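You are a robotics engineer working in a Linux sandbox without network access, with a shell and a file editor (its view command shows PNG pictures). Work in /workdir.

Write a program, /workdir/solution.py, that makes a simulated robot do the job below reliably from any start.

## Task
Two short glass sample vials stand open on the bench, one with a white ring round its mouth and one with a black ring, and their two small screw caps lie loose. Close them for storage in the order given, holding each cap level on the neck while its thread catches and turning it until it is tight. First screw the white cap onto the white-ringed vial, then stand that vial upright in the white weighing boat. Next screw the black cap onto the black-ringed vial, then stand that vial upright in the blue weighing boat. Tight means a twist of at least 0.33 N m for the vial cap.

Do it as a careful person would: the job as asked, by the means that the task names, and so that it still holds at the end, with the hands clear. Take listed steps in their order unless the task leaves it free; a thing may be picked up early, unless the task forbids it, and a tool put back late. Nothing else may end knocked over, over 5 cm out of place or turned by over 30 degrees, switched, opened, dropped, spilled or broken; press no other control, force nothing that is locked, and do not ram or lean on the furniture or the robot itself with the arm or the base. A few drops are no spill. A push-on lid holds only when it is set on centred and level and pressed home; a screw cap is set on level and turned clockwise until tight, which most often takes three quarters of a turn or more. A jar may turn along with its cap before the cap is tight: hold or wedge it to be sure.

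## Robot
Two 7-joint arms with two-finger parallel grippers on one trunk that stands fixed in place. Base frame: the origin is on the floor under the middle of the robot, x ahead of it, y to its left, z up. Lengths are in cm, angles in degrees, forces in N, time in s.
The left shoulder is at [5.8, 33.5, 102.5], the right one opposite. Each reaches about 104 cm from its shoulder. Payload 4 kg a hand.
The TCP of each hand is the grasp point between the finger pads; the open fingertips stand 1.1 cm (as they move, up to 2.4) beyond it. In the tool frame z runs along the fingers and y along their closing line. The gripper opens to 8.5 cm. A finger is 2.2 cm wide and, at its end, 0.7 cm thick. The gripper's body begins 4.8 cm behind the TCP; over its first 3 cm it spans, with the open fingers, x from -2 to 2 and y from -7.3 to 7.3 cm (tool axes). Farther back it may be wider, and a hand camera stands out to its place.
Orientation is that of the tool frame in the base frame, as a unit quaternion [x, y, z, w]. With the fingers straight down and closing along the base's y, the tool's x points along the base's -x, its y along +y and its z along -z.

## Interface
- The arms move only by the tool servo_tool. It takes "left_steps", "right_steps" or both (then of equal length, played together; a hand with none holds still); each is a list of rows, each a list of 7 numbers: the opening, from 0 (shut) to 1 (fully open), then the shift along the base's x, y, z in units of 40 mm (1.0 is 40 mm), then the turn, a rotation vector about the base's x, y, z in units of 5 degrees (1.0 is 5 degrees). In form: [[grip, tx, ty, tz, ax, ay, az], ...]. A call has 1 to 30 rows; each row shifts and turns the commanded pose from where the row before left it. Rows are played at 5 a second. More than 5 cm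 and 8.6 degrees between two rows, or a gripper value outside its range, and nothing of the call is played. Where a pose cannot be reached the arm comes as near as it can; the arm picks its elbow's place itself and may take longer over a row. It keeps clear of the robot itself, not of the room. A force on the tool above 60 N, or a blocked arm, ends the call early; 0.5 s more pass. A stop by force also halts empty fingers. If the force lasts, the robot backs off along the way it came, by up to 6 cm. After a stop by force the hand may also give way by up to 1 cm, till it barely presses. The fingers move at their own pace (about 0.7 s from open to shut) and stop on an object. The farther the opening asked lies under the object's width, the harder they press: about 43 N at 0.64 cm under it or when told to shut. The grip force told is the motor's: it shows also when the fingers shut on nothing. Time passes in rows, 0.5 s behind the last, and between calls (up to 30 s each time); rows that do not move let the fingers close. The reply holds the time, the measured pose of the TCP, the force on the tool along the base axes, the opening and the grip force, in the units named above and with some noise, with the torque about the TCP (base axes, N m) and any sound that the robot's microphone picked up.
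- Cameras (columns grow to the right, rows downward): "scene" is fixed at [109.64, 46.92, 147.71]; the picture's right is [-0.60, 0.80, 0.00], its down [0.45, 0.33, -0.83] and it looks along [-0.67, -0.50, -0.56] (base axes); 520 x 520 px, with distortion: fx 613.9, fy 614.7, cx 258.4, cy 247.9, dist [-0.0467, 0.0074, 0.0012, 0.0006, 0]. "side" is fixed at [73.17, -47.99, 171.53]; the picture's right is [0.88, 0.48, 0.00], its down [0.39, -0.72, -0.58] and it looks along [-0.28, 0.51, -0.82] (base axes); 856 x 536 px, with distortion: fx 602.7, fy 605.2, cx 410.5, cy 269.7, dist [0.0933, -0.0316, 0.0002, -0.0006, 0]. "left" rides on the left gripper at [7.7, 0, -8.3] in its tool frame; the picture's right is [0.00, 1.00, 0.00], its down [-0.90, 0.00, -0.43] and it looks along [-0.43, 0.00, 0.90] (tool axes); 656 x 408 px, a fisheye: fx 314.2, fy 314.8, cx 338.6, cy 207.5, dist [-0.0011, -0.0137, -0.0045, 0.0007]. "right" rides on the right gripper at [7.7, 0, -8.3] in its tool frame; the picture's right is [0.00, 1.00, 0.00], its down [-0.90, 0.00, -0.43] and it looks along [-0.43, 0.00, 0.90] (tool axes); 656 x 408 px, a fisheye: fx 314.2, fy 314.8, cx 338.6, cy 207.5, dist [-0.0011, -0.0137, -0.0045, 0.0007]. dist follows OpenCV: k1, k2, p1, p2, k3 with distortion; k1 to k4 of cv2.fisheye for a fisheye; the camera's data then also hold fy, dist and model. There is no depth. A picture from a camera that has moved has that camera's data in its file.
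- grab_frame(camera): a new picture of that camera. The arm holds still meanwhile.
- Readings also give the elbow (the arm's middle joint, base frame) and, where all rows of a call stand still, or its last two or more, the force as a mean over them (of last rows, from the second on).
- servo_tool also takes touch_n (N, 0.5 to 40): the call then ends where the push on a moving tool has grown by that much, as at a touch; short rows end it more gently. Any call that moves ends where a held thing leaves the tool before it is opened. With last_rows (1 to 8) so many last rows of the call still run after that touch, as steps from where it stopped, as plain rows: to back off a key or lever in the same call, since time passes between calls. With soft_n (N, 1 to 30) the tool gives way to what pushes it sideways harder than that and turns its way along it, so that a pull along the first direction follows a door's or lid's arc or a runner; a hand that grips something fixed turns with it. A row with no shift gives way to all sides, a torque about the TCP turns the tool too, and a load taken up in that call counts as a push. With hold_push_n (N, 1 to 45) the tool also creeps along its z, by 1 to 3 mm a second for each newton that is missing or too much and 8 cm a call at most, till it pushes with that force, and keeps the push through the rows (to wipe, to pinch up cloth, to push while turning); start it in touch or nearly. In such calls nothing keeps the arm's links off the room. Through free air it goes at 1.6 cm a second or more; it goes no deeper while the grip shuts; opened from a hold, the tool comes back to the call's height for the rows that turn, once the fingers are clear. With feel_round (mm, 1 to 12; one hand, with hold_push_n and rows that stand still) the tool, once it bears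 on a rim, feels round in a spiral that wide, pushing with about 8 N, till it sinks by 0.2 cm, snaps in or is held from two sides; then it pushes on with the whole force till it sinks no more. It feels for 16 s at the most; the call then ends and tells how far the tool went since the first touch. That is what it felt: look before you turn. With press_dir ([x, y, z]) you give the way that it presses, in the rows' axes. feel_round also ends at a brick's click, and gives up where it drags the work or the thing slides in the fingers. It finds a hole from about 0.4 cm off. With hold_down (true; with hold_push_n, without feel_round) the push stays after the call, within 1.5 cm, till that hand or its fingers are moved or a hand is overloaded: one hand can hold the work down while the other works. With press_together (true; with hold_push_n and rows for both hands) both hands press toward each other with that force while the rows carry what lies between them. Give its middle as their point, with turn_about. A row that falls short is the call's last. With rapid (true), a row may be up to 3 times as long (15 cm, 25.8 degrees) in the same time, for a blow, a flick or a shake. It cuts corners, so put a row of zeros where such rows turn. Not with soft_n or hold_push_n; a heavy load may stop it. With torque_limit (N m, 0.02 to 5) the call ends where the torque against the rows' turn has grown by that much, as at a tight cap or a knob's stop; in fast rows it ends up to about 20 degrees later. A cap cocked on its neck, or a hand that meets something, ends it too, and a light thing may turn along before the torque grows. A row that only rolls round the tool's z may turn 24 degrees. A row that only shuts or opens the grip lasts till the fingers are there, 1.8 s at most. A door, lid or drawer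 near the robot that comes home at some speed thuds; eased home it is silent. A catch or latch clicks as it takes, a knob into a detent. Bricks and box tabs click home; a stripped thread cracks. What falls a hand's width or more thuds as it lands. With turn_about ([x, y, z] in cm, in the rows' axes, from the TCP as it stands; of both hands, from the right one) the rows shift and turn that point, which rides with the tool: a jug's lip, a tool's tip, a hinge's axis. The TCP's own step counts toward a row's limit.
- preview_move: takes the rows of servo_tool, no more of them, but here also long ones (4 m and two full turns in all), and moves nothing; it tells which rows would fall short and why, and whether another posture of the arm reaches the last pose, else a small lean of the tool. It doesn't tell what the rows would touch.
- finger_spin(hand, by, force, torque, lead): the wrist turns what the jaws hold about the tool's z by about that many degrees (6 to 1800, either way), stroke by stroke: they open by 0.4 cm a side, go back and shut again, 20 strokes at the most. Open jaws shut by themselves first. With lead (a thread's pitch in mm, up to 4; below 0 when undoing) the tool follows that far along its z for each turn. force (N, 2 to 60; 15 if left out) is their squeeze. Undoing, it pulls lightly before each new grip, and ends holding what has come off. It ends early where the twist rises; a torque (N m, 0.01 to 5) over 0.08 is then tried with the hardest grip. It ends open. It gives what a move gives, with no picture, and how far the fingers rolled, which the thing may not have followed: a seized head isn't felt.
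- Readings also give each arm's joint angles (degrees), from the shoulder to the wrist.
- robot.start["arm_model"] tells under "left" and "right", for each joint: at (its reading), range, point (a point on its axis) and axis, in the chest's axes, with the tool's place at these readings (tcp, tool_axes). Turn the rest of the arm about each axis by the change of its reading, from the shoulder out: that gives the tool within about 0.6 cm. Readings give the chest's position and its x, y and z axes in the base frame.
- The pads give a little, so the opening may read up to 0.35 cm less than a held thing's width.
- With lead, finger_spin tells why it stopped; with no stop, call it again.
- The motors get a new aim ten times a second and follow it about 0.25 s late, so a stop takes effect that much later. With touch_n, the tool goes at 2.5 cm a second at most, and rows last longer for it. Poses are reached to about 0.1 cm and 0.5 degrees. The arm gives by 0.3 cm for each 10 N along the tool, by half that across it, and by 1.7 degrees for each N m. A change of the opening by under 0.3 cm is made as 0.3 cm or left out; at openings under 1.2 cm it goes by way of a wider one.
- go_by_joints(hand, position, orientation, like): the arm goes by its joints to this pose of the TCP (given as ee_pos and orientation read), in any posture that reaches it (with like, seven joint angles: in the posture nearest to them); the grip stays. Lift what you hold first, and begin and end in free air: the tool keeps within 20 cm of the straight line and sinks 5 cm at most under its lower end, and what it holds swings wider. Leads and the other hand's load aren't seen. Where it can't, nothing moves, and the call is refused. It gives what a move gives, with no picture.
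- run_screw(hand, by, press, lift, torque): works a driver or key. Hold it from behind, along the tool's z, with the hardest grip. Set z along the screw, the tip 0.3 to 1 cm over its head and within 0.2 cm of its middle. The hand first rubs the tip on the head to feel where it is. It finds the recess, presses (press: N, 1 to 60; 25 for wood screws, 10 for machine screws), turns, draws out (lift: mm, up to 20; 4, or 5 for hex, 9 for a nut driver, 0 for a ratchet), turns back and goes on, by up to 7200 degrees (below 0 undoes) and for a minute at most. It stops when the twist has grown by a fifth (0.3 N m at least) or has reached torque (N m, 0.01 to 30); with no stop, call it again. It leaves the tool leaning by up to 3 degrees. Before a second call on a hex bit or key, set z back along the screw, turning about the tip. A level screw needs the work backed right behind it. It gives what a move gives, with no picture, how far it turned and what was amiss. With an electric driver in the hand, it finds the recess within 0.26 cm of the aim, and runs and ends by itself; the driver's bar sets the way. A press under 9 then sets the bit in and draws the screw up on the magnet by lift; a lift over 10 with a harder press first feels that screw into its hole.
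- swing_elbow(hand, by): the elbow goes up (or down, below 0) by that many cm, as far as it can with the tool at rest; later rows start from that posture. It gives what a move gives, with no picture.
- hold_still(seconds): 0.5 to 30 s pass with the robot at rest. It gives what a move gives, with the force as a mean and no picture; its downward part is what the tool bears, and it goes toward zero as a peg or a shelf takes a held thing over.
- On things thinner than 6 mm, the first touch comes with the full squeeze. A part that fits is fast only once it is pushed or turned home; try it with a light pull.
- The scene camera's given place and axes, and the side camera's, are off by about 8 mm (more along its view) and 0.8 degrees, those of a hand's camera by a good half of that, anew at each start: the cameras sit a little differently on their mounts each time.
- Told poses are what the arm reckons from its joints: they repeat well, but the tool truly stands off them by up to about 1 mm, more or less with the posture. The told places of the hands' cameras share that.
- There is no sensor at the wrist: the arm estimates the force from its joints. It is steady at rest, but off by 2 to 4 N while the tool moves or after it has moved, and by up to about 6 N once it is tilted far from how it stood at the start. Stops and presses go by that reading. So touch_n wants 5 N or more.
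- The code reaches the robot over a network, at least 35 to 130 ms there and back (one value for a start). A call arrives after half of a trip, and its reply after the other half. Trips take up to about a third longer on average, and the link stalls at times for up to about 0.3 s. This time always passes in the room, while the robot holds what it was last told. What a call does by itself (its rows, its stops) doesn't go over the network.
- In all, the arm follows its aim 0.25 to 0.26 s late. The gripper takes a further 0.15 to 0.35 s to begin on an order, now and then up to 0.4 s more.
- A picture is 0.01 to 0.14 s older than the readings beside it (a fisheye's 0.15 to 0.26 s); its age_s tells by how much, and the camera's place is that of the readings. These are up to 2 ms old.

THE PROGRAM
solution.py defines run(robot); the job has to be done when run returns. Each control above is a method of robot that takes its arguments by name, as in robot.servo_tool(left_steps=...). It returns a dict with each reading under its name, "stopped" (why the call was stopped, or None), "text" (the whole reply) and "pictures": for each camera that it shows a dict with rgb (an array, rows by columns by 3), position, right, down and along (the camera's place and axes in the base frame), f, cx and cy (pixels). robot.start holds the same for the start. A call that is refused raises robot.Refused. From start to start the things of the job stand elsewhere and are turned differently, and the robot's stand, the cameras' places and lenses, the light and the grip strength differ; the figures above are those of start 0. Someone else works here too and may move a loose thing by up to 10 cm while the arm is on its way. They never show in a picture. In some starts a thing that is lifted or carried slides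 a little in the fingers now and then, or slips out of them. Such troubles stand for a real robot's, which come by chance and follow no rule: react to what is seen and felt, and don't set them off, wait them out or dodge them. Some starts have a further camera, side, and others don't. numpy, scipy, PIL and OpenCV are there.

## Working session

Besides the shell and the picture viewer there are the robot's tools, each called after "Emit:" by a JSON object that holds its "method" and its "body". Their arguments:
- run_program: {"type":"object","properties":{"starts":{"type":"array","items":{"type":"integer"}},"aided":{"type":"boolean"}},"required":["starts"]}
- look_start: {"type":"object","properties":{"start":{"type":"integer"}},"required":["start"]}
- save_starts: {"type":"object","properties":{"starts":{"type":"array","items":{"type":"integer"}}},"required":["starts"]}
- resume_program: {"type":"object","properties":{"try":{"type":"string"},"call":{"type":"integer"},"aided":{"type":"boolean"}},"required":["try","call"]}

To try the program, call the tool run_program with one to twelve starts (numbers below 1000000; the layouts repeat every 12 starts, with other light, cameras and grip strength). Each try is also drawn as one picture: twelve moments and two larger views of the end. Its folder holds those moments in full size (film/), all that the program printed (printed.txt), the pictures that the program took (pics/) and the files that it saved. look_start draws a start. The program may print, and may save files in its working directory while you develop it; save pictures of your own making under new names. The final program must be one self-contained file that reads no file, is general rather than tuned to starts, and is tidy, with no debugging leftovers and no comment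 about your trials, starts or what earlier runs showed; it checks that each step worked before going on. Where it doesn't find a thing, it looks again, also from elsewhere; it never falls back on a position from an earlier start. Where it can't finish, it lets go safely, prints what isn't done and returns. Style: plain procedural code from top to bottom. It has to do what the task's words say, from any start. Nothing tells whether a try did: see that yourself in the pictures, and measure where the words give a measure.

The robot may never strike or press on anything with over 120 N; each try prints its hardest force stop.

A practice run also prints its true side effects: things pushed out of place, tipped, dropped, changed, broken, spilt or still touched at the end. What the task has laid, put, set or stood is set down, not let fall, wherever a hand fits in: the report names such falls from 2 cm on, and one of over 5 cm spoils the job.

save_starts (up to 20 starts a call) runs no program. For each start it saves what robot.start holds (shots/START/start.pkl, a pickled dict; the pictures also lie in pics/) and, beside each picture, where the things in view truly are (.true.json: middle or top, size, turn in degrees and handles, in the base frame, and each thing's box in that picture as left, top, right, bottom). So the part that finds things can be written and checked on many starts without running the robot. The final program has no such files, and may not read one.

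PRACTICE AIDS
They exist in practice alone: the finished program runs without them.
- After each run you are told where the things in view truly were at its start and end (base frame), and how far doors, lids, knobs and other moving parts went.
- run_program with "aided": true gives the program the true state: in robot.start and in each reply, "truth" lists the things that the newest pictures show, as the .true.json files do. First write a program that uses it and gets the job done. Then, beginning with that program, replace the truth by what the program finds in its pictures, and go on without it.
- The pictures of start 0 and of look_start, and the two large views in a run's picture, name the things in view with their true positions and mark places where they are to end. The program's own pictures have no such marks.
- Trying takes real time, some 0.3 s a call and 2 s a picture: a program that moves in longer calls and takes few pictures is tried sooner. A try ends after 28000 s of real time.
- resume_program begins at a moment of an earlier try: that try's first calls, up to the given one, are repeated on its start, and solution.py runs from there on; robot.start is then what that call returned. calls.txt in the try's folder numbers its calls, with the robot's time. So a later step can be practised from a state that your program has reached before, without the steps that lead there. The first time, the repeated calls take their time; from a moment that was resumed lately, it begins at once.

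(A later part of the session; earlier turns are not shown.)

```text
   l p=[63.98, 7.95, 100.97] q=[0.976, 0.219, 0.0, -0.003] w=4.24 ff=0.1 F=[-1.0, 1.0, 0.1] T=[-0.29, -0.28, -0.17] J=[18.6, 50.2, -16.3, 36.8, 12.8, 94.3, -53.7] []
go {'left': [63.9, 8.0, 96.0]} t=15.9 stop=None
   l p=[63.9, 8.0, 96.0] q=[0.989, 0.15, -0.002, 0.002] w=4.24 ff=0.1 F=[-0.8, -0.6, -0.3] T=[0.23, -0.18, 0.09] J=[16.9, 50.4, -17.8, 46.0, 13.4, 85.2, -46.8] []
go {'left': [57.0, 9.7, 97.0]} t=19.7 stop=None
   l p=[56.97, 9.65, 97.13] q=[-0.683, 0.73, -0.001, -0.001] w=2.84 ff=0.1 F=[1.4, -1.5, -0.4] T=[0.45, 0.03, -0.06] J=[3.7, 44.5, -44.9, 65.8, 30.1, 80.7, 49.4] []
go {'left': [67.0, 18.0, 96.0]} t=22.0 stop=None
   l p=[66.99, 17.97, 95.97] q=[0.927, -0.375, 0.0, 0.002] w=4.24 ff=0.1 F=[-0.3, 0.1, -0.4] T=[-0.08, -0.01, 0.03] J=[2.9, 51.9, -31.3, 46.7, 23.9, 86.2, 18.9] []
go {'left': [52, 36, 108]} t=24.4 stop=None
   l p=[52.04, 35.97, 108.0] q=[0.958, -0.126, 0.257, 0.034] w=8.48 ff=0.1 F=[1.2, 0.9, 0.7] T=[0.01, 0.28, -0.17] J=[-51.3, 4.9, -41.3, 104.3, -13.2, 45.5, 33.0] []
go {'right': [67.0, -18.0, 96.0]} t=26.8 stop=None
   r p=[66.95, -17.92, 96.05] q=[1.0, -0.025, -0.001, 0.003] w=4.24 ff=0.1 F=[1.4, -0.3, 0.9] T=[0.11, 0.25, 0.01] J=[11.6, 49.0, -6.5, 46.9, 5.3, 84.4, -19.4] []
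go {'right': [69.0, -6.0, 97.0]} t=28.4 stop=None
   r p=[69.0, -6.09, 97.07] q=[0.976, 0.2, 0.085, -0.018] w=2.84 ff=0.0 F=[1.2, -0.6, -0.2] T=[0.19, 0.22, 0.07] J=[19.0, 49.7, -11.4, 45.1, 9.3, 75.8, -4.1] []
go {'right': [56.0, -2.4, 101.0]} t=30.3 stop=None
   r p=[55.95, -2.36, 100.96] q=[0.999, 0.032, 0.001, 0.0] w=4.24 ff=0.0 F=[-0.4, -0.1, 0.3] T=[0.19, -0.04, 0.0] J=[28.0, 40.7, -7.7, 54.3, 5.1, 85.2, -30.7] []
go {'right': [56.0, -2.4, 96.0]} t=31.9 stop=None
   r p=[56.07, -2.39, 96.04] q=[0.978, -0.207, -0.001, -0.001] w=4.24 ff=0.1 F=[0.4, 0.5, 0.3] T=[0.08, 0.15, 0.05] J=[30.5, 41.8, -1.5, 60.9, 0.9, 77.3, -55.8] []
go {'right': [52, -36, 108]} t=35.1 stop=None
   r p=[51.97, -36.06, 108.03] q=[0.957, 0.124, 0.259, -0.034] w=8.53 ff=0.1 F=[0.8, -1.9, -1.0] T=[0.36, 0.31, 0.01] J=[-32.5, 3.2, -20.4, 105.2, -17.3, 45.8, 36.5] []

start 6: the program ran to its end; ended at 37 s after 28 calls; force stops 0; side effects: none; picture: runs/007_start6/film.png
truly, at the start (base frame, cm): vial middle [76.8, 9.5, 89.0], turned -50.0 degrees; weighing boat middle [74.0, -1.6, 87.0], turned 129.0 degrees; vial middle [59.7, -14.9, 89.0], turned -53.0 degrees; weighing boat middle [62.4, -6.7, 87.0], turned -115.0 degrees
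truly, at the end (base frame, cm): vial middle [76.8, 9.5, 89.0], turned -50.0 degrees; weighing boat middle [74.0, -1.6, 87.0], turned 129.0 degrees; vial middle [59.7, -14.9, 89.0], turned -53.0 degrees; weighing boat middle [62.4, -6.7, 87.0], turned -115.0 degrees; vial cap middle [72.0, -23.0, 86.6], turned -90.0 degrees; vial cap middle [72.0, 13.0, 86.6], turned -90.0 degrees; vial cap middle [90.0, 45.0, 95.3], turned -90.0 degrees; stirring rod middle [88.0, -35.0, 86.3], turned -88.0 degrees; tall vial middle [90.0, 45.0, 90.8], turned -90.0 degrees
truly, parts that move: balance tare button slides from 0 (shut) to 2 (open) mm: -0 at the start, -0 to -0 on the way, -0 at the end; pellet press power button slides from 0 (shut) to 2 (open) mm: -0 at the start, -0 to -0 on the way, -0 at the end; pellet press release button slides from 0 (shut) to 2 (open) mm: -0 at the start, -0 to -0 on the way, -0 at the end; pellet press start button slides from 0 (shut) to 2 (open) mm: -0 at the start, -0 to -0 on the way, -0 at the end; pellet press guard door turns from 0 (shut) to 115 (open) degrees: 0 at the start, 0 to 0 on the way, 0 at the end; mixer cup slides from 0 (shut) to 3 (open) mm: -0 at the start, -0 to -0 on the way, -0 at the end; balance right door slides from 0 (shut) to 150 (open) mm: 0 at the start, 0 to 0 on the way, 0 at the end
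 [52, -36, 108]} t=12.1 stop=None
   l p=[51.97, 36.06, 108.03] q=[0.958, -0.124, 0.258, 0.034] w=8.53 ff=0.1 F=[1.8, -0.4, -0.2] T=[0.14, 0.31, -0.31] J=[21.8, 1.9, 36.4, 106.5, -21.2, 47.1, 40.2]
   r p=[51.98, -36.05, 107.98] q=[0.957, 0.126, 0.258, -0.033] w=8.53 ff=0.0 F=[1.7, -0.7, -2.3] T=[0.13, 0.08, 0.12] J=[12.3, 2.0, 26.5, 106.4, -20.8, 46.7, 40.0] []
go {'left': [76.8, 9.5, 101.0]} t=15.5 stop=None
   l p=[76.86, 9.59, 100.93] q=[0.973, -0.156, 0.168, 0.026] w=4.24 ff=0.0 F=[1.8, 0.2, -0.9] T=[0.01, 0.31, -0.18] J=[27.0, 52.4, 30.7, 37.0, -26.9, 75.1, 9.4] []
go {'left': [76.8, 9.5, 96.0]} t=17.1 stop=None
   l p=[76.74, 9.44, 96.09] q=[0.971, -0.16, 0.173, 0.03] w=4.24 ff=0.0 F=[2.4, 0.2, -1.2] T=[0.04, 0.26, -0.2] J=[29.2, 52.5, 31.6, 46.9, -29.4, 65.9, 13.3] []
go {'left': [72.0, 13.0, 96.0]} t=18.5 stop=None
   l p=[72.07, 13.03, 95.95] q=[0.985, -0.146, 0.087, 0.013] w=4.24 ff=0.0 F=[2.0, 0.0, -1.4] T=[-0.08, 0.28, -0.07] J=[27.8, 51.6, 32.0, 46.4, -26.7, 77.0, 11.8] []
go {'left': [52, 36, 108]} t=21.5 stop=None
   l p=[51.87, 36.02, 107.91] q=[0.958, -0.125, 0.257, 0.034] w=8.53 ff=0.0 F=[1.9, 0.4, -0.8] T=[0.15, 0.26, -0.31] J=[22.7, 2.0, 37.5, 106.5, -21.3, 47.2, 40.6] []
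go {'right': [72.0, -23.0, 96.0]} t=23.9 stop=None
   r p=[72.03, -23.02, 95.97] q=[0.996, 0.077, 0.043, -0.003] w=4.24 ff=0.2 F=[-0.1, -1.5, -1.7] T=[0.25, -0.01, 0.04] J=[16.8, 51.7, 25.1, 43.7, -20.3, 82.6, 9.2] []
go {'right': [59.7, -14.9, 101.0]} t=25.9 stop=None
   r p=[59.66, -14.95, 101.1] q=[1.0, 0.029, 0.002, 0.0] w=4.24 ff=0.0 F=[0.3, -0.8, -1.4] T=[0.13, 0.04, -0.08] J=[32.2, 38.3, 28.7, 61.2, -17.4, 84.1, -3.9] []
go {'right': [59.7, -14.9, 96.0]} t=29.1 stop=None
   r p=[59.7, -14.97, 95.95] q=[0.761, 0.648, -0.002, 0.002] w=4.24 ff=0.1 F=[0.0, -0.4, -0.2] T=[0.02, 0.09, 0.04] J=[23.0, 38.8, 8.7, 66.9, -5.4, 74.8, 66.0] []
go {'right': [62.4, -6.7, 97.0]} t=30.7 stop=None
   r p=[62.38, -6.72, 97.01] q=[0.772, 0.635, 0.0, -0.002] w=2.84 ff=0.1 F=[0.8, -1.4, -1.4] T=[0.16, 0.15, -0.04] J=[28.6, 47.4, 10.2, 48.3, -7.7, 85.0, 57.9] []
go {'right': [74.0, -1.6, 97.0]} t=33.3 stop=None
   r p=[74.02, -1.6, 97.06] q=[0.962, 0.209, 0.17, -0.039] w=2.84 ff=0.1 F=[-0.9, -0.1, -2.1] T=[0.05, -0.24, -0.09] J=[31.1, 51.8, 19.3, 43.7, -17.8, 66.3, 7.3] []
go {'right': [52, -36, 108]} t=36.9 stop=None
   r p=[51.94, -35.99, 107.93] q=[0.958, 0.128, 0.256, -0.031] w=8.53 ff=0.2 F=[1.1, 0.5, -2.3] T=[0.07, -0.08, -0.03] J=[11.2, 2.1, 25.0, 106.1, -20.0, 46.8, 39.2] []

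start 7: the program ran to its end; ended at 37 s after 28 calls; force stops 0; side effects: none; picture: runs/007_start7/film.png
truly, at the start (base frame, cm): vial middle [80.5, 17.1, 89.0], turned 14.0 degrees; weighing boat middle [77.7, -3.0, 87.0], turned -137.0 degrees; vial middle [65.1, -7.3, 89.0], turned 165.0 degrees; weighing boat middle [79.7, -17.2, 87.0], turned -130.0 degrees; vial cap middle [72.0, 13.0, 86.6], turned -90.0 degrees
truly, at the end (base frame, cm): vial middle [80.5, 17.1, 89.0], turned 14.0 degrees; weighing boat middle [77.7, -3.0, 87.0], turned -137.0 degrees; vial middle [65.1, -7.3, 89.0], turned 165.0 degrees; weighing boat middle [79.7, -17.2, 87.0], turned -130.0 degrees; vial cap middle [72.0, -23.0, 86.6], turned -90.0 degrees; vial cap middle [72.0, 13.0, 86.6], turned -90.0 degrees; stirring rod middle [88.0, -35.0, 86.3], turned -88.0 degrees; tall vial middle [90.0, 45.0, 90.8], turned -90.0 degrees
truly, parts that move: balance tare button slides from 0 (shut) to 2 (open) mm: -0 at the start, -0 to -0 on the way, -0 at the end; pellet press power button slides from 0 (shut) to 2 (open) mm: -0 at the start, -0 to -0 on the way, -0 at the end; pellet press release button slides from 0 (shut) to 2 (open) mm: -0 at the start, -0 to -0 on the way, -0 at the end; pellet press start button slides from 0 (shut) to 2 (open) mm: -0 at the start, -0 to -0 on the way, -0 at the end; mixer cup slides from 0 (shut) to 3 (open) mm: -0 at the start, -0 to -0 on the way, -0 at the end; balance right door slides from 0 (shut) to 150 (open) mm: 0 at the start, 0 to 0 on the way, 0 at the end; balance left door slides from 0 (shut) to 150 (open) mm: 0 at the start, 0 to 0 on the way, 0 at the end
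 t=11.9 stop=None
   l p=[51.97, 36.05, 108.09] q=[0.957, -0.125, 0.258, 0.033] w=8.53 ff=0.1 F=[-1.5, -2.0, 1.3] T=[0.34, -0.08, 0.19] J=[-54.5, 4.9, -44.5, 104.4, -13.0, 45.2, 32.9]
   r p=[51.98, -36.01, 108.05] q=[0.958, 0.125, 0.255, -0.035] w=8.53 ff=0.1 F=[-1.1, 0.7, -2.0] T=[0.13, -0.32, -0.14] J=[-1.2, 2.4, 12.3, 105.5, -19.7, 47.1, 38.5] []
go {'left': [72.0, 13.0, 96.0]} t=14.9 stop=None
   l p=[72.01, 12.98, 95.91] q=[0.986, -0.145, 0.084, 0.016] w=4.25 ff=0.1 F=[-1.1, -0.3, 0.0] T=[-0.02, 0.03, -0.05] J=[8.0, 52.6, -26.0, 44.3, 21.6, 76.6, -9.3] []
go {'left': [80.5, 17.1, 101.0]} t=16.6 stop=None
   l p=[80.54, 17.19, 101.0] q=[0.971, -0.105, 0.215, 0.022] w=4.25 ff=0.1 F=[-0.9, -0.7, 1.4] T=[0.05, 0.01, 0.11] J=[4.0, 50.9, -24.4, 42.4, 22.6, 64.7, -8.8] []
go {'left': [80.5, 17.1, 96.0]} t=17.9 stop=None
   l p=[80.39, 17.07, 95.98] q=[0.979, -0.102, 0.175, 0.017] w=4.25 ff=0.1 F=[-1.8, -1.0, 2.1] T=[0.18, -0.03, 0.2] J=[4.5, 56.1, -25.8, 39.5, 24.6, 67.5, -9.5] []
go {'left': [52, 36, 108]} t=21.0 stop=None
   l p=[52.01, 35.97, 108.04] q=[0.958, -0.127, 0.256, 0.036] w=8.53 ff=0.1 F=[-1.1, -0.7, 0.6] T=[0.21, -0.11, 0.08] J=[-53.4, 5.2, -43.5, 104.1, -12.9, 45.7, 32.9] []
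go {'right': [72.0, -23.0, 96.0]} t=23.6 stop=None
   r p=[72.08, -23.07, 95.96] q=[0.996, 0.078, 0.042, -0.005] w=4.21 ff=0.1 F=[-1.8, -0.8, -1.7] T=[0.03, -0.3, 0.19] J=[12.3, 51.1, 12.0, 43.0, -9.9, 81.7, 4.9] []
go {'right': [79.7, -17.2, 97.0]} t=25.5 stop=None
   r p=[79.63, -17.12, 97.08] q=[0.98, 0.102, 0.173, -0.016] w=2.81 ff=0.0 F=[-1.0, 0.3, -3.5] T=[0.05, -0.31, -0.13] J=[15.8, 52.4, 11.4, 41.5, -10.1, 66.7, 3.8] []
go {'right': [65.1, -7.3, 101.0]} t=27.6 stop=None
   r p=[65.08, -7.3, 100.9] q=[0.978, 0.203, 0.045, -0.011] w=4.21 ff=0.1 F=[-1.8, 0.0, -0.9] T=[0.1, -0.39, -0.01] J=[26.5, 45.7, 8.8, 44.7, -6.7, 84.7, 3.1] []
go {'right': [65.1, -7.3, 96.0]} t=30.5 stop=None
   r p=[65.16, -7.32, 96.03] q=[0.92, -0.392, -0.002, -0.002] w=4.21 ff=0.1 F=[-1.4, -0.9, -0.9] T=[0.14, -0.31, -0.1] J=[30.5, 52.3, 23.0, 41.5, -18.3, 88.6, -61.7] []
go {'right': [77.7, -3.0, 97.0]} t=33.4 stop=None
   r p=[77.64, -3.06, 97.02] q=[0.958, 0.19, 0.213, -0.042] w=2.81 ff=0.1 F=[-2.6, 0.9, -2.5] T=[0.07, -0.48, -0.08] J=[25.8, 52.1, 9.4, 44.0, -9.0, 59.3, 3.7] []
go {'right': [52, -36, 108]} t=36.8 stop=None
   r p=[51.96, -35.92, 107.93] q=[0.958, 0.126, 0.257, -0.031] w=8.5 ff=0.1 F=[-1.5, 1.7, -2.4] T=[-0.13, -0.45, -0.17] J=[-3.1, 2.2, 9.9, 105.9, -19.1, 46.3, 38.1] []

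start 8: the program ran to its end; ended at 29 s after 28 calls; force stops 0; side effects: none; picture: runs/007_start8/film.png
truly, at the start (base frame, cm): vial middle [69.5, 22.2, 89.0], turned 3.0 degrees; weighing boat middle [63.7, 6.8, 87.0], turned 128.0 degrees; vial middle [67.9, -28.4, 89.0], turned 150.0 degrees; weighing boat middle [67.9, -8.2, 87.0], turned 74.0 degrees; vial cap middle [67.0, -18.0, 86.6], turned -90.0 degrees
truly, at the end (base frame, cm): vial middle [69.5, 22.2, 89.0], turned 3.0 degrees; weighing boat middle [63.7, 6.8, 87.0], turned 128.0 degrees; vial middle [67.9, -28.4, 89.0], turned 150.0 degrees; weighing boat middle [67.9, -8.2, 87.0], turned 74.0 degrees; vial cap middle [67.0, -18.0, 86.6], turned -90.0 degrees; stirring rod middle [83.0, -30.0, 86.3], turned -88.0 degrees; vial cap middle [67.0, 18.0, 86.6], turned -90.0 degrees; pellet press power button middle [93.0, -35.5, 95.5], slid to -0.0 (shut 0.0, open 0.2)
truly, parts that move: pellet press power button slides from 0 (shut) to 2 (open) mm: -0 at the start, -0 to -0 on the way, -0 at the end; pellet press release button slides from 0 (shut) to 2 (open) mm: -0 at the start, -0 to -0 on the way, -0 at the end; pellet press start button slides from 0 (shut) to 2 (open) mm: -0 at the start, -0 to -0 on the way, -0 at the end; mixer cup slides from 0 (shut) to 3 (open) mm: -0 at the start, -0 to -0 on the way, -0 at the end; pellet press guard door turns from 0 (shut) to 115 (open) degrees: 0 at the start, 0 to 0 on the way, 0 at the end; top bench unit drawer slides from 0 (shut) to 475 (open) mm: 0 at the start, 0 to 0 on the way, 0 at the end; balance tare button slides from 0 (shut) to 2 (open) mm: -0 at the start, -0 to -0 on the way, -0 at the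 end
one
   l p=[41.09, 38.04, 113.82] q=[-0.52, 0.854, -0.002, 0.005] w=8.51 ff=0.1 F=[-1.0, -0.7, -0.3] T=[0.17, 0.0, 0.06] J=[44.3, 47.3, 124.3, 85.8, -43.9, 117.2, -175.5]
   r p=[46.62, -27.9, 113.32] q=[0.681, 0.731, 0.049, -0.004] w=8.51 ff=0.0 F=[0.4, 0.7, -1.0] T=[-0.08, 0.17, 0.13] J=[-23.6, 13.0, -36.1, 78.5, 4.1, 86.6, 82.4] []
go {'left': [63.7, 6.8, 97.0]} t=9.1 stop=None
   l p=[41.13, 37.93, 113.63] q=[-0.52, 0.854, -0.002, 0.006] w=2.81 ff=0.0 F=[-1.2, -0.3, -0.4] T=[0.2, -0.04, -0.1] J=[44.5, 47.6, 124.4, 86.1, -44.0, 117.1, -175.6] []
go {'left': [67.0, 18.0, 96.0]} t=10.4 stop=None
   l p=[41.14, 37.91, 113.55] q=[-0.523, 0.852, -0.001, 0.006] w=4.29 ff=0.1 F=[-0.6, -0.5, -0.7] T=[0.14, 0.02, -0.09] J=[44.4, 47.8, 124.5, 86.3, -44.1, 117.1, -175.9] []
go {'left': [69.5, 22.2, 101.0]} t=11.2 stop=None
   l p=[41.21, 37.92, 113.39] q=[-0.527, 0.85, -0.006, 0.007] w=4.29 ff=0.1 F=[-0.1, -1.0, -0.7] T=[0.17, 0.16, 0.13] J=[44.0, 48.3, 125.0, 86.7, -44.8, 117.4, -175.6] []
go {'left': [69.5, 22.2, 96.0]} t=12.0 stop=None
   l p=[41.21, 37.87, 113.27] q=[-0.527, 0.85, -0.006, 0.007] w=4.29 ff=0.2 F=[0.2, -1.0, -0.1] T=[0.12, 0.2, 0.06] J=[44.0, 48.4, 124.9, 86.9, -44.8, 117.3, -175.6] []
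go {'left': [52, 36, 108]} t=13.5 stop=None
   l p=[41.26, 37.97, 113.12] q=[-0.53, 0.848, -0.004, 0.011] w=8.51 ff=0.0 F=[1.4, -1.7, 0.1] T=[0.11, 0.37, 0.18] J=[44.2, 48.7, 125.3, 87.3, -45.0, 116.9, -175.8] []
go {'right': [67.9, -28.4, 101.0]} t=17.6 stop=None
   r p=[67.89, -28.42, 100.92] q=[0.96, -0.278, -0.002, -0.003] w=4.22 ff=0.2 F=[0.0, 0.2, -0.6] T=[-0.04, 0.16, 0.04] J=[2.4, 46.9, -4.4, 42.2, 2.8, 91.0, -37.6] []
go {'right': [67.9, -28.4, 96.0]} t=20.4 stop=None
   r p=[67.88, -28.4, 96.07] q=[0.939, 0.344, 0.0, 0.0] w=4.22 ff=0.0 F=[0.5, -0.2, 0.8] T=[0.08, 0.04, -0.08] J=[-3.3, 48.7, -19.8, 49.7, 14.9, 83.5, 28.5] []
go {'right': [67.0, -18.0, 96.0]} t=23.6 stop=None
   r p=[67.08, -17.99, 95.97] q=[0.921, -0.39, 0.0, 0.002] w=4.22 ff=0.0 F=[0.3, -0.3, -1.2] T=[-0.01, 0.09, -0.19] J=[13.4, 48.9, -1.0, 47.1, 1.0, 84.2, -60.1] []
go {'right': [67.9, -8.2, 97.0]} t=26.4 stop=None
   r p=[67.86, -8.2, 96.93] q=[0.981, 0.188, 0.043, -0.006] w=2.81 ff=0.0 F=[0.1, -0.2, -0.5] T=[0.11, 0.14, -0.2] J=[17.6, 51.4, -13.1, 41.5, 10.9, 82.8, -4.7] []
go {'right': [52, -36, 108]} t=29.2 stop=None
   r p=[51.95, -36.0, 108.08] q=[0.957, 0.126, 0.259, -0.032] w=8.51 ff=0.1 F=[1.0, 0.6, -1.1] T=[0.01, 0.1, -0.32] J=[-29.6, 3.0, -17.5, 105.1, -17.2, 46.0, 36.4] []

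start 9: the program ran to its end; ended at 35 s after 28 calls; force stops 0; side effects: none; picture: runs/007_start9/film.png
truly, at the start (base frame, cm): vial middle [74.1, 2.1, 89.0], turned -60.0 degrees; weighing boat middle [84.6, 5.8, 87.0], turned 153.0 degrees; vial middle [79.3, -15.4, 89.0], turned -122.0 degrees; weighing boat middle [62.9, -5.1, 87.0], turned -179.0 degrees; vial cap middle [72.0, -13.0, 86.6], turned -90.0 degrees
truly, at the end (base frame, cm): vial middle [74.1, 2.1, 89.0], turned -60.0 degrees; weighing boat middle [84.6, 5.8, 87.0], turned 153.0 degrees; vial middle [79.3, -15.4, 89.0], turned -122.0 degrees; weighing boat middle [62.9, -5.1, 87.0], turned -179.0 degrees; vial cap middle [72.0, 23.0, 86.6], turned -90.0 degrees; vial cap middle [72.0, -13.0, 86.6], turned -90.0 degrees; teaspoon middle [89.0, 33.0, 86.7], turned -86.0 degrees; stirring rod middle [88.0, -25.0, 86.3], turned -88.0 degrees; vial cap middle [90.0, 55.0, 95.3], turned -90.0 degrees
truly, parts that move: balance tare button slides from 0 (shut) to 2 (open) mm: -0 at the start, -0 to -0 on the way, -0 at the end; pellet press power button slides from 0 (shut) to 2 (open) mm: -0 at the start, -0 to -0 on the way, -0 at the end; pellet press release button slides from 0 (shut) to 2 (open) mm: -0 at the start, -0 to -0 on the way, -0 at the end; pellet press guard door turns from 0 (shut) to 115 (open) degrees: 0 at the start, 0 to 0 on the way, 0 at the end; pellet press start button slides from 0 (shut) to 2 (open) mm: -0 at the start, -0 to -0 on the way, -0 at the end; mixer cup slides from 0 (shut) to 3 (open) mm: -0 at the start, -0 to -0 on the way, -0 at the end; balance right door slides from 0 (shut) to 150 (open) mm: 0 at the start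, 0 to 0 on the way, 0 at the end
t': [52, -36, 108]} t=12.0 stop=None
   l p=[51.96, 36.09, 108.08] q=[0.957, -0.126, 0.259, 0.033] w=8.53 ff=0.1 F=[2.1, 0.4, 0.0] T=[0.03, 0.24, 0.01] J=[21.1, 1.8, 35.7, 106.5, -21.2, 47.0, 40.5]
   r p=[51.97, -35.97, 108.03] q=[0.958, 0.125, 0.257, -0.031] w=8.53 ff=0.1 F=[-2.1, -0.9, 0.6] T=[0.33, -0.38, 0.12] J=[-27.2, 3.1, -15.2, 105.0, -17.0, 46.1, 36.1] []
go {'left': [74.1, 2.1, 101.0]} t=15.4 stop=None
   l p=[74.11, 2.05, 100.89] q=[0.963, -0.209, 0.166, 0.036] w=4.29 ff=0.0 F=[2.3, 1.1, 0.4] T=[-0.07, 0.42, -0.15] J=[32.6, 52.6, 29.4, 36.3, -26.1, 75.2, 9.1] []
go {'left': [74.1, 2.1, 96.0]} t=16.7 stop=None
   l p=[74.06, 2.18, 96.05] q=[0.962, -0.209, 0.171, 0.037] w=4.29 ff=0.1 F=[0.4, 1.9, 0.9] T=[-0.01, 0.16, -0.16] J=[34.0, 52.4, 28.4, 46.2, -26.2, 65.5, 11.6] []
go {'left': [84.6, 5.8, 97.0]} t=18.3 stop=None
   l p=[84.61, 5.75, 97.0] q=[0.941, -0.156, 0.297, 0.053] w=2.81 ff=0.0 F=[1.5, -0.3, 0.6] T=[0.18, 0.34, 0.05] J=[28.4, 55.8, 29.0, 44.6, -32.1, 49.6, 13.9] []
go {'left': [72.0, 23.0, 96.0]} t=20.7 stop=None
   l p=[71.93, 22.97, 96.09] q=[0.996, -0.076, 0.044, 0.002] w=4.29 ff=0.0 F=[0.3, 1.1, -0.3] T=[0.03, 0.17, 0.04] J=[18.8, 52.1, 30.8, 43.9, -24.6, 83.5, 10.7] []
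go {'left': [52, 36, 108]} t=23.2 stop=None
   l p=[52.07, 36.03, 107.97] q=[0.958, -0.127, 0.254, 0.034] w=8.53 ff=0.0 F=[3.0, 0.1, 0.9] T=[0.17, 0.53, -0.1] J=[19.3, 2.4, 34.0, 105.9, -21.2, 47.6, 40.3] []
go {'right': [79.3, -15.4, 101.0]} t=26.2 stop=None
   r p=[79.34, -15.36, 101.0] q=[0.978, 0.116, 0.172, -0.021] w=4.24 ff=0.1 F=[-1.1, -1.0, 0.4] T=[0.27, -0.15, 0.06] J=[10.3, 53.3, -11.8, 33.1, 10.5, 74.1, -3.3] []
go {'right': [79.3, -15.4, 96.0]} t=27.5 stop=None
   r p=[79.27, -15.47, 96.0] q=[0.978, 0.116, 0.172, -0.021] w=4.24 ff=0.0 F=[-1.1, -0.2, -0.4] T=[0.23, -0.24, 0.03] J=[9.6, 53.2, -11.5, 42.4, 10.6, 64.9, -4.2] []
go {'right': [72.0, -13.0, 96.0]} t=29.0 stop=None
   r p=[72.01, -12.98, 96.01] q=[0.986, 0.145, 0.087, -0.012] w=4.24 ff=0.1 F=[0.4, -0.7, 0.1] T=[0.24, -0.07, 0.08] J=[12.7, 50.8, -11.9, 45.0, 10.1, 74.8, -4.6] []
go {'right': [62.9, -5.1, 97.0]} t=32.1 stop=None
   r p=[62.85, -5.02, 97.05] q=[0.684, 0.73, 0.001, 0.0] w=2.83 ff=0.1 F=[0.4, 0.3, -0.3] T=[0.04, 0.04, -0.05] J=[17.6, 51.6, -25.7, 43.4, 19.8, 88.0, 58.8] []
go {'right': [52, -36, 108]} t=35.4 stop=None
   r p=[52.05, -36.0, 107.9] q=[0.958, 0.125, 0.257, -0.034] w=8.53 ff=0.1 F=[-1.5, 0.0, 0.5] T=[0.2, -0.14, 0.15] J=[-29.9, 3.4, -18.0, 105.0, -17.0, 45.9, 36.1] []

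start 10: the program ran to its end; ended at 34 s after 28 calls; force stops 0; side effects: none; picture: runs/007_start10/film.png
truly, at the start (base frame, cm): vial middle [55.7, 28.0, 89.0], turned 134.0 degrees; weighing boat middle [70.6, 7.6, 87.0], turned 96.0 degrees; vial middle [65.9, -23.8, 89.0], turned -84.0 degrees; weighing boat middle [73.5, -1.8, 87.0], turned -179.0 degrees; vial cap middle [67.0, 18.0, 86.6], turned -90.0 degrees; vial cap middle [67.0, -18.0, 86.6], turned -90.0 degrees
truly, at the end (base frame, cm): vial middle [55.7, 28.0, 89.0], turned 134.0 degrees; weighing boat middle [70.6, 7.6, 87.0], turned 96.0 degrees; vial middle [65.9, -23.8, 89.0], turned -84.0 degrees; weighing boat middle [73.5, -1.8, 87.0], turned -179.0 degrees; vial cap middle [67.0, 18.0, 86.6], turned -90.0 degrees; vial cap middle [67.0, -18.0, 86.6], turned -90.0 degrees; vial cap middle [85.0, 50.0, 95.3], turned -90.0 degrees; stirring rod middle [83.0, -30.0, 86.3], turned -88.0 degrees; tall vial middle [85.0, 50.0, 90.8], turned -90.0 degrees; teaspoon middle [84.0, 28.0, 86.7], turned -86.0 degrees; pellet press power button middle [93.0, -35.5, 95.5], slid to -0.0 (shut 0.0, open 0.2)
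truly, parts that move: balance tare button slides from 0 (shut) to 2 (open) mm: -0 at the start, -0 to -0 on the way, -0 at the end; pellet press power button slides from 0 (shut) to 2 (open) mm: -0 at the start, -0 to -0 on the way, -0 at the end; pellet press release button slides from 0 (shut) to 2 (open) mm: -0 at the start, -0 to -0 on the way, -0 at the end; pellet press guard door turns from 0 (shut) to 115 (open) degrees: 0 at the start, 0 to 0 on the way, 0 at the end; pellet press start button slides from 0 (shut) to 2 (open) mm: -0 at the start, -0 to -0 on the way, -0 at the end; mixer cup slides from 0 (shut) to 3 (open) mm: -0 at the start, -0 to -0 on the way, -0 at the end; balance right door slides from 0 (shut) to 150 (open) mm: 0 at the start, 0 to 0 on the way, 0 at the end
]} t=11.9 stop=None
   l p=[52.01, 35.95, 108.03] q=[0.957, -0.128, 0.257, 0.034] w=8.52 ff=0.1 F=[-0.8, -1.8, -0.5] T=[0.12, -0.03, 0.26] J=[-54.1, 5.1, -44.4, 104.3, -12.7, 45.4, 32.8]
   r p=[52.02, -35.92, 108.0] q=[0.958, 0.125, 0.256, -0.029] w=8.52 ff=0.0 F=[1.5, -0.2, -0.5] T=[-0.07, 0.11, -0.07] J=[10.1, 2.1, 23.5, 106.1, -19.5, 46.6, 38.4] []
go {'left': [70.6, 7.6, 97.0]} t=15.2 stop=None
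   l p=[70.58, 7.6, 97.03] q=[0.979, -0.185, 0.087, 0.016] w=2.83 ff=0.2 F=[0.6, -0.8, -0.4] T=[-0.09, 0.07, 0.04] J=[12.9, 53.1, -27.2, 41.6, 23.1, 78.7, -9.4] []
go {'left': [67.0, 18.0, 96.0]} t=16.9 stop=None
   l p=[66.96, 18.07, 95.97] q=[1.0, -0.025, 0.001, 0.001] w=4.24 ff=0.1 F=[0.4, -0.5, -1.0] T=[-0.05, 0.14, -0.07] J=[4.6, 50.7, -25.5, 47.3, 19.4, 85.1, -20.2] []
go {'left': [55.7, 28.0, 101.0]} t=18.8 stop=None
   l p=[55.71, 27.95, 100.98] q=[1.0, 0.015, -0.003, -0.001] w=4.24 ff=0.0 F=[0.1, -0.7, -0.2] T=[-0.03, 0.03, -0.07] J=[-11.0, 30.8, -28.6, 75.6, 14.5, 77.5, -19.1] []
go {'left': [55.7, 28.0, 96.0]} t=21.4 stop=None
   l p=[55.79, 28.06, 96.09] q=[0.862, -0.508, 0.0, -0.001] w=4.24 ff=0.1 F=[-0.3, -1.1, 0.5] T=[-0.02, 0.0, 0.05] J=[-19.2, 36.6, -43.2, 81.4, 25.5, 71.9, 34.8] []
go {'left': [52, 36, 108]} t=23.9 stop=None
   l p=[52.0, 35.94, 107.97] q=[0.957, -0.128, 0.258, 0.035] w=8.52 ff=0.0 F=[0.3, 0.0, -0.4] T=[-0.1, 0.14, -0.01] J=[-57.1, 5.5, -47.5, 104.4, -12.4, 45.2, 32.6] []
go {'right': [65.9, -23.8, 101.0]} t=26.1 stop=None
   r p=[65.91, -23.84, 101.06] q=[0.986, 0.169, 0.0, -0.002] w=4.24 ff=0.1 F=[0.9, 0.9, 1.5] T=[-0.25, -0.03, 0.02] J=[16.0, 44.2, 19.5, 48.1, -13.7, 89.4, 17.9] []
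go {'right': [65.9, -23.8, 96.0]} t=27.4 stop=None
   r p=[65.88, -23.78, 95.99] q=[0.986, 0.165, -0.001, 0.002] w=4.24 ff=0.0 F=[2.4, 0.2, 1.3] T=[-0.28, 0.28, 0.02] J=[17.8, 45.4, 21.3, 55.6, -14.9, 81.4, 18.8] []
go {'right': [67.0, -18.0, 96.0]} t=28.6 stop=None
   r p=[66.99, -18.0, 95.98] q=[0.967, 0.253, -0.001, -0.002] w=4.24 ff=0.0 F=[0.7, -1.0, 1.4] T=[0.04, -0.04, 0.16] J=[20.3, 49.0, 18.2, 47.8, -14.0, 85.0, 22.5] []
go {'right': [73.5, -1.8, 97.0]} t=30.5 stop=None
   r p=[73.54, -1.8, 96.98] q=[0.962, 0.21, 0.173, -0.038] w=2.83 ff=0.1 F=[0.2, -0.6, 1.2] T=[-0.05, -0.11, 0.1] J=[31.1, 50.5, 17.9, 46.5, -16.4, 64.3, 7.2] []
go {'right': [52, -36, 108]} t=33.8 stop=None
   r p=[51.87, -36.04, 108.07] q=[0.958, 0.128, 0.254, -0.033] w=8.48 ff=0.1 F=[1.4, 1.5, 0.1] T=[-0.21, -0.06, -0.12] J=[9.8, 2.1, 23.7, 105.8, -20.1, 47.4, 39.3] []

start 11: the program ran to its end; ended at 35 s after 28 calls; force stops 0; side effects: none; picture: runs/007_start11/film.png
truly, at the start (base frame, cm): vial middle [65.5, 37.3, 89.0], turned -88.0 degrees; weighing boat middle [76.4, 6.4, 87.0], turned -163.0 degrees; vial middle [63.5, -18.0, 89.0], turned 100.0 degrees; weighing boat middle [80.7, 16.4, 87.0], turned 96.0 degrees; vial cap middle [72.0, 23.0, 86.6], turned -90.0 degrees; vial cap middle [72.0, -13.0, 86.6], turned -90.0 degrees
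truly, at the end (base frame, cm): vial middle [65.5, 37.3, 89.0], turned -88.0 degrees; weighing boat middle [76.4, 6.4, 87.0], turned -163.0 degrees; vial middle [63.5, -18.0, 89.0], turned 100.0 degrees; weighing boat middle [80.7, 16.4, 87.0], turned 96.0 degrees; vial cap middle [72.0, 23.0, 86.6], turned -90.0 degrees; vial cap middle [72.0, -13.0, 86.6], turned -90.0 degrees; teaspoon middle [89.0, 33.0, 86.7], turned -86.0 degrees; stirring rod middle [88.0, -25.0, 86.3], turned -88.0 degrees; vial cap middle [90.0, 55.0, 95.3], turned -90.0 degrees
truly, parts that move: pellet press power button slides from 0 (shut) to 2 (open) mm: -0 at the start, -0 to -0 on the way, -0 at the end; pellet press release button slides from 0 (shut) to 2 (open) mm: -0 at the start, -0 to -0 on the way, -0 at the end; pellet press guard door turns from 0 (shut) to 115 (open) degrees: 0 at the start, 0 to 0 on the way, 0 at the end; pellet press start button slides from 0 (shut) to 2 (open) mm: -0 at the start, -0 to -0 on the way, -0 at the end; balance tare button slides from 0 (shut) to 2 (open) mm: -0 at the start, -0 to -0 on the way, -0 at the end; mixer cup slides from 0 (shut) to 3 (open) mm: -0 at the start, -0 to -0 on the way, -0 at the end; balance right door slides from 0 (shut) to 150 (open) mm: 0 at the start, 0 to 0 on the way, 0 at the end; pellet press ram slides from 0 (shut) to 10 (open) mm: -0 at the start, -0 to -0 on the way, -0 at the end
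6, 108]} t=12.0 stop=None
   l p=[51.94, 36.01, 107.93] q=[0.958, -0.125, 0.256, 0.033] w=8.51 ff=0.1 F=[0.8, -1.9, 1.0] T=[0.22, 0.15, 0.25] J=[-58.9, 5.8, -49.9, 104.3, -10.9, 45.1, 30.9]
   r p=[52.01, -35.98, 107.97] q=[0.958, 0.124, 0.256, -0.034] w=8.51 ff=0.0 F=[0.5, -1.1, -0.1] T=[0.24, -0.01, 0.37] J=[-18.4, 2.8, -5.7, 105.3, -18.4, 46.3, 37.2] []
go {'left': [76.4, 6.4, 97.0]} t=15.5 stop=None
   l p=[76.45, 6.35, 97.12] q=[0.968, -0.178, 0.171, 0.033] w=2.77 ff=0.1 F=[0.5, -2.0, 1.0] T=[0.18, 0.15, 0.19] J=[11.3, 55.3, -31.0, 40.5, 28.6, 68.8, -10.8] []
go {'left': [80.7, 16.4, 97.0]} t=17.3 stop=None
   l p=[80.7, 16.45, 97.02] q=[0.979, -0.107, 0.173, 0.018] w=2.77 ff=0.1 F=[-0.6, -2.6, 0.8] T=[0.39, -0.07, 0.28] J=[5.0, 57.5, -28.7, 34.9, 27.0, 71.2, -9.0] []
go {'left': [72.0, 23.0, 96.0]} t=19.1 stop=None
   l p=[71.96, 23.01, 95.95] q=[0.996, -0.076, 0.044, 0.003] w=4.29 ff=0.1 F=[0.3, -1.0, -0.7] T=[0.17, 0.1, 0.13] J=[-0.9, 53.6, -29.8, 42.6, 24.5, 82.8, -10.2] []
go {'left': [65.5, 37.3, 101.0]} t=20.9 stop=None
   l p=[65.5, 37.27, 100.99] q=[0.945, -0.327, 0.0, 0.0] w=4.29 ff=0.0 F=[2.1, -1.4, -1.5] T=[0.09, 0.28, 0.07] J=[-18.3, 46.7, -37.9, 50.0, 26.6, 90.1, 28.4] []
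go {'left': [65.5, 37.3, 96.0]} t=22.5 stop=None
   l p=[65.5, 37.25, 95.96] q=[0.989, -0.145, -0.003, 0.0] w=4.29 ff=0.1 F=[0.7, -0.2, 0.8] T=[-0.01, 0.14, 0.11] J=[-17.6, 47.4, -32.6, 56.7, 23.6, 82.0, 7.3] []
go {'left': [52, 36, 108]} t=24.6 stop=None
   l p=[51.97, 36.05, 108.08] q=[0.957, -0.127, 0.258, 0.033] w=8.48 ff=0.0 F=[-0.3, -2.8, 1.1] T=[0.41, 0.16, 0.15] J=[-59.7, 5.8, -50.6, 104.1, -11.1, 45.2, 31.4] []
go {'right': [63.5, -18.0, 101.0]} t=27.4 stop=None
   r p=[63.47, -18.04, 100.98] q=[0.953, -0.303, 0.002, -0.001] w=4.22 ff=0.0 F=[-1.7, -0.8, 0.1] T=[0.17, -0.45, 0.15] J=[20.1, 41.6, 13.6, 52.6, -9.0, 86.4, -44.7] []
go {'right': [63.5, -18.0, 96.0]} t=28.9 stop=None
   r p=[63.56, -18.06, 96.02] q=[0.897, -0.442, 0.0, 0.001] w=4.22 ff=0.0 F=[-0.4, -0.7, -0.7] T=[0.23, -0.06, 0.3] J=[22.0, 43.4, 16.9, 58.8, -11.7, 79.4, -59.8] []
go {'right': [72.0, -13.0, 96.0]} t=32.2 stop=None
   r p=[72.03, -12.91, 96.14] q=[0.986, 0.146, 0.086, -0.014] w=4.22 ff=0.1 F=[-0.3, -0.7, 0.1] T=[0.3, -0.09, 0.26] J=[17.4, 50.2, 1.9, 44.9, -1.7, 74.9, 0.8] []
go {'right': [52, -36, 108]} t=35.0 stop=None
   r p=[51.93, -36.04, 107.95] q=[0.959, 0.123, 0.255, -0.032] w=8.48 ff=0.1 F=[0.3, -1.7, -1.2] T=[0.26, -0.09, 0.44] J=[-11.6, 2.5, 1.2, 105.4, -18.3, 46.6, 37.1] []
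```

```bash
cd /workdir; ls runs; du -sh runs; df -h . | tail -1
```

```text
002_start0
003_start0
004_start0
005_start0
006_start0
007_start1
007_start10
007_start11
007_start12
007_start2
007_start3
007_start4
007_start5
007_start6
007_start7
007_start8
007_start9
369M	runs
/dev/vda        252G  1.9G   80G   3% /
```

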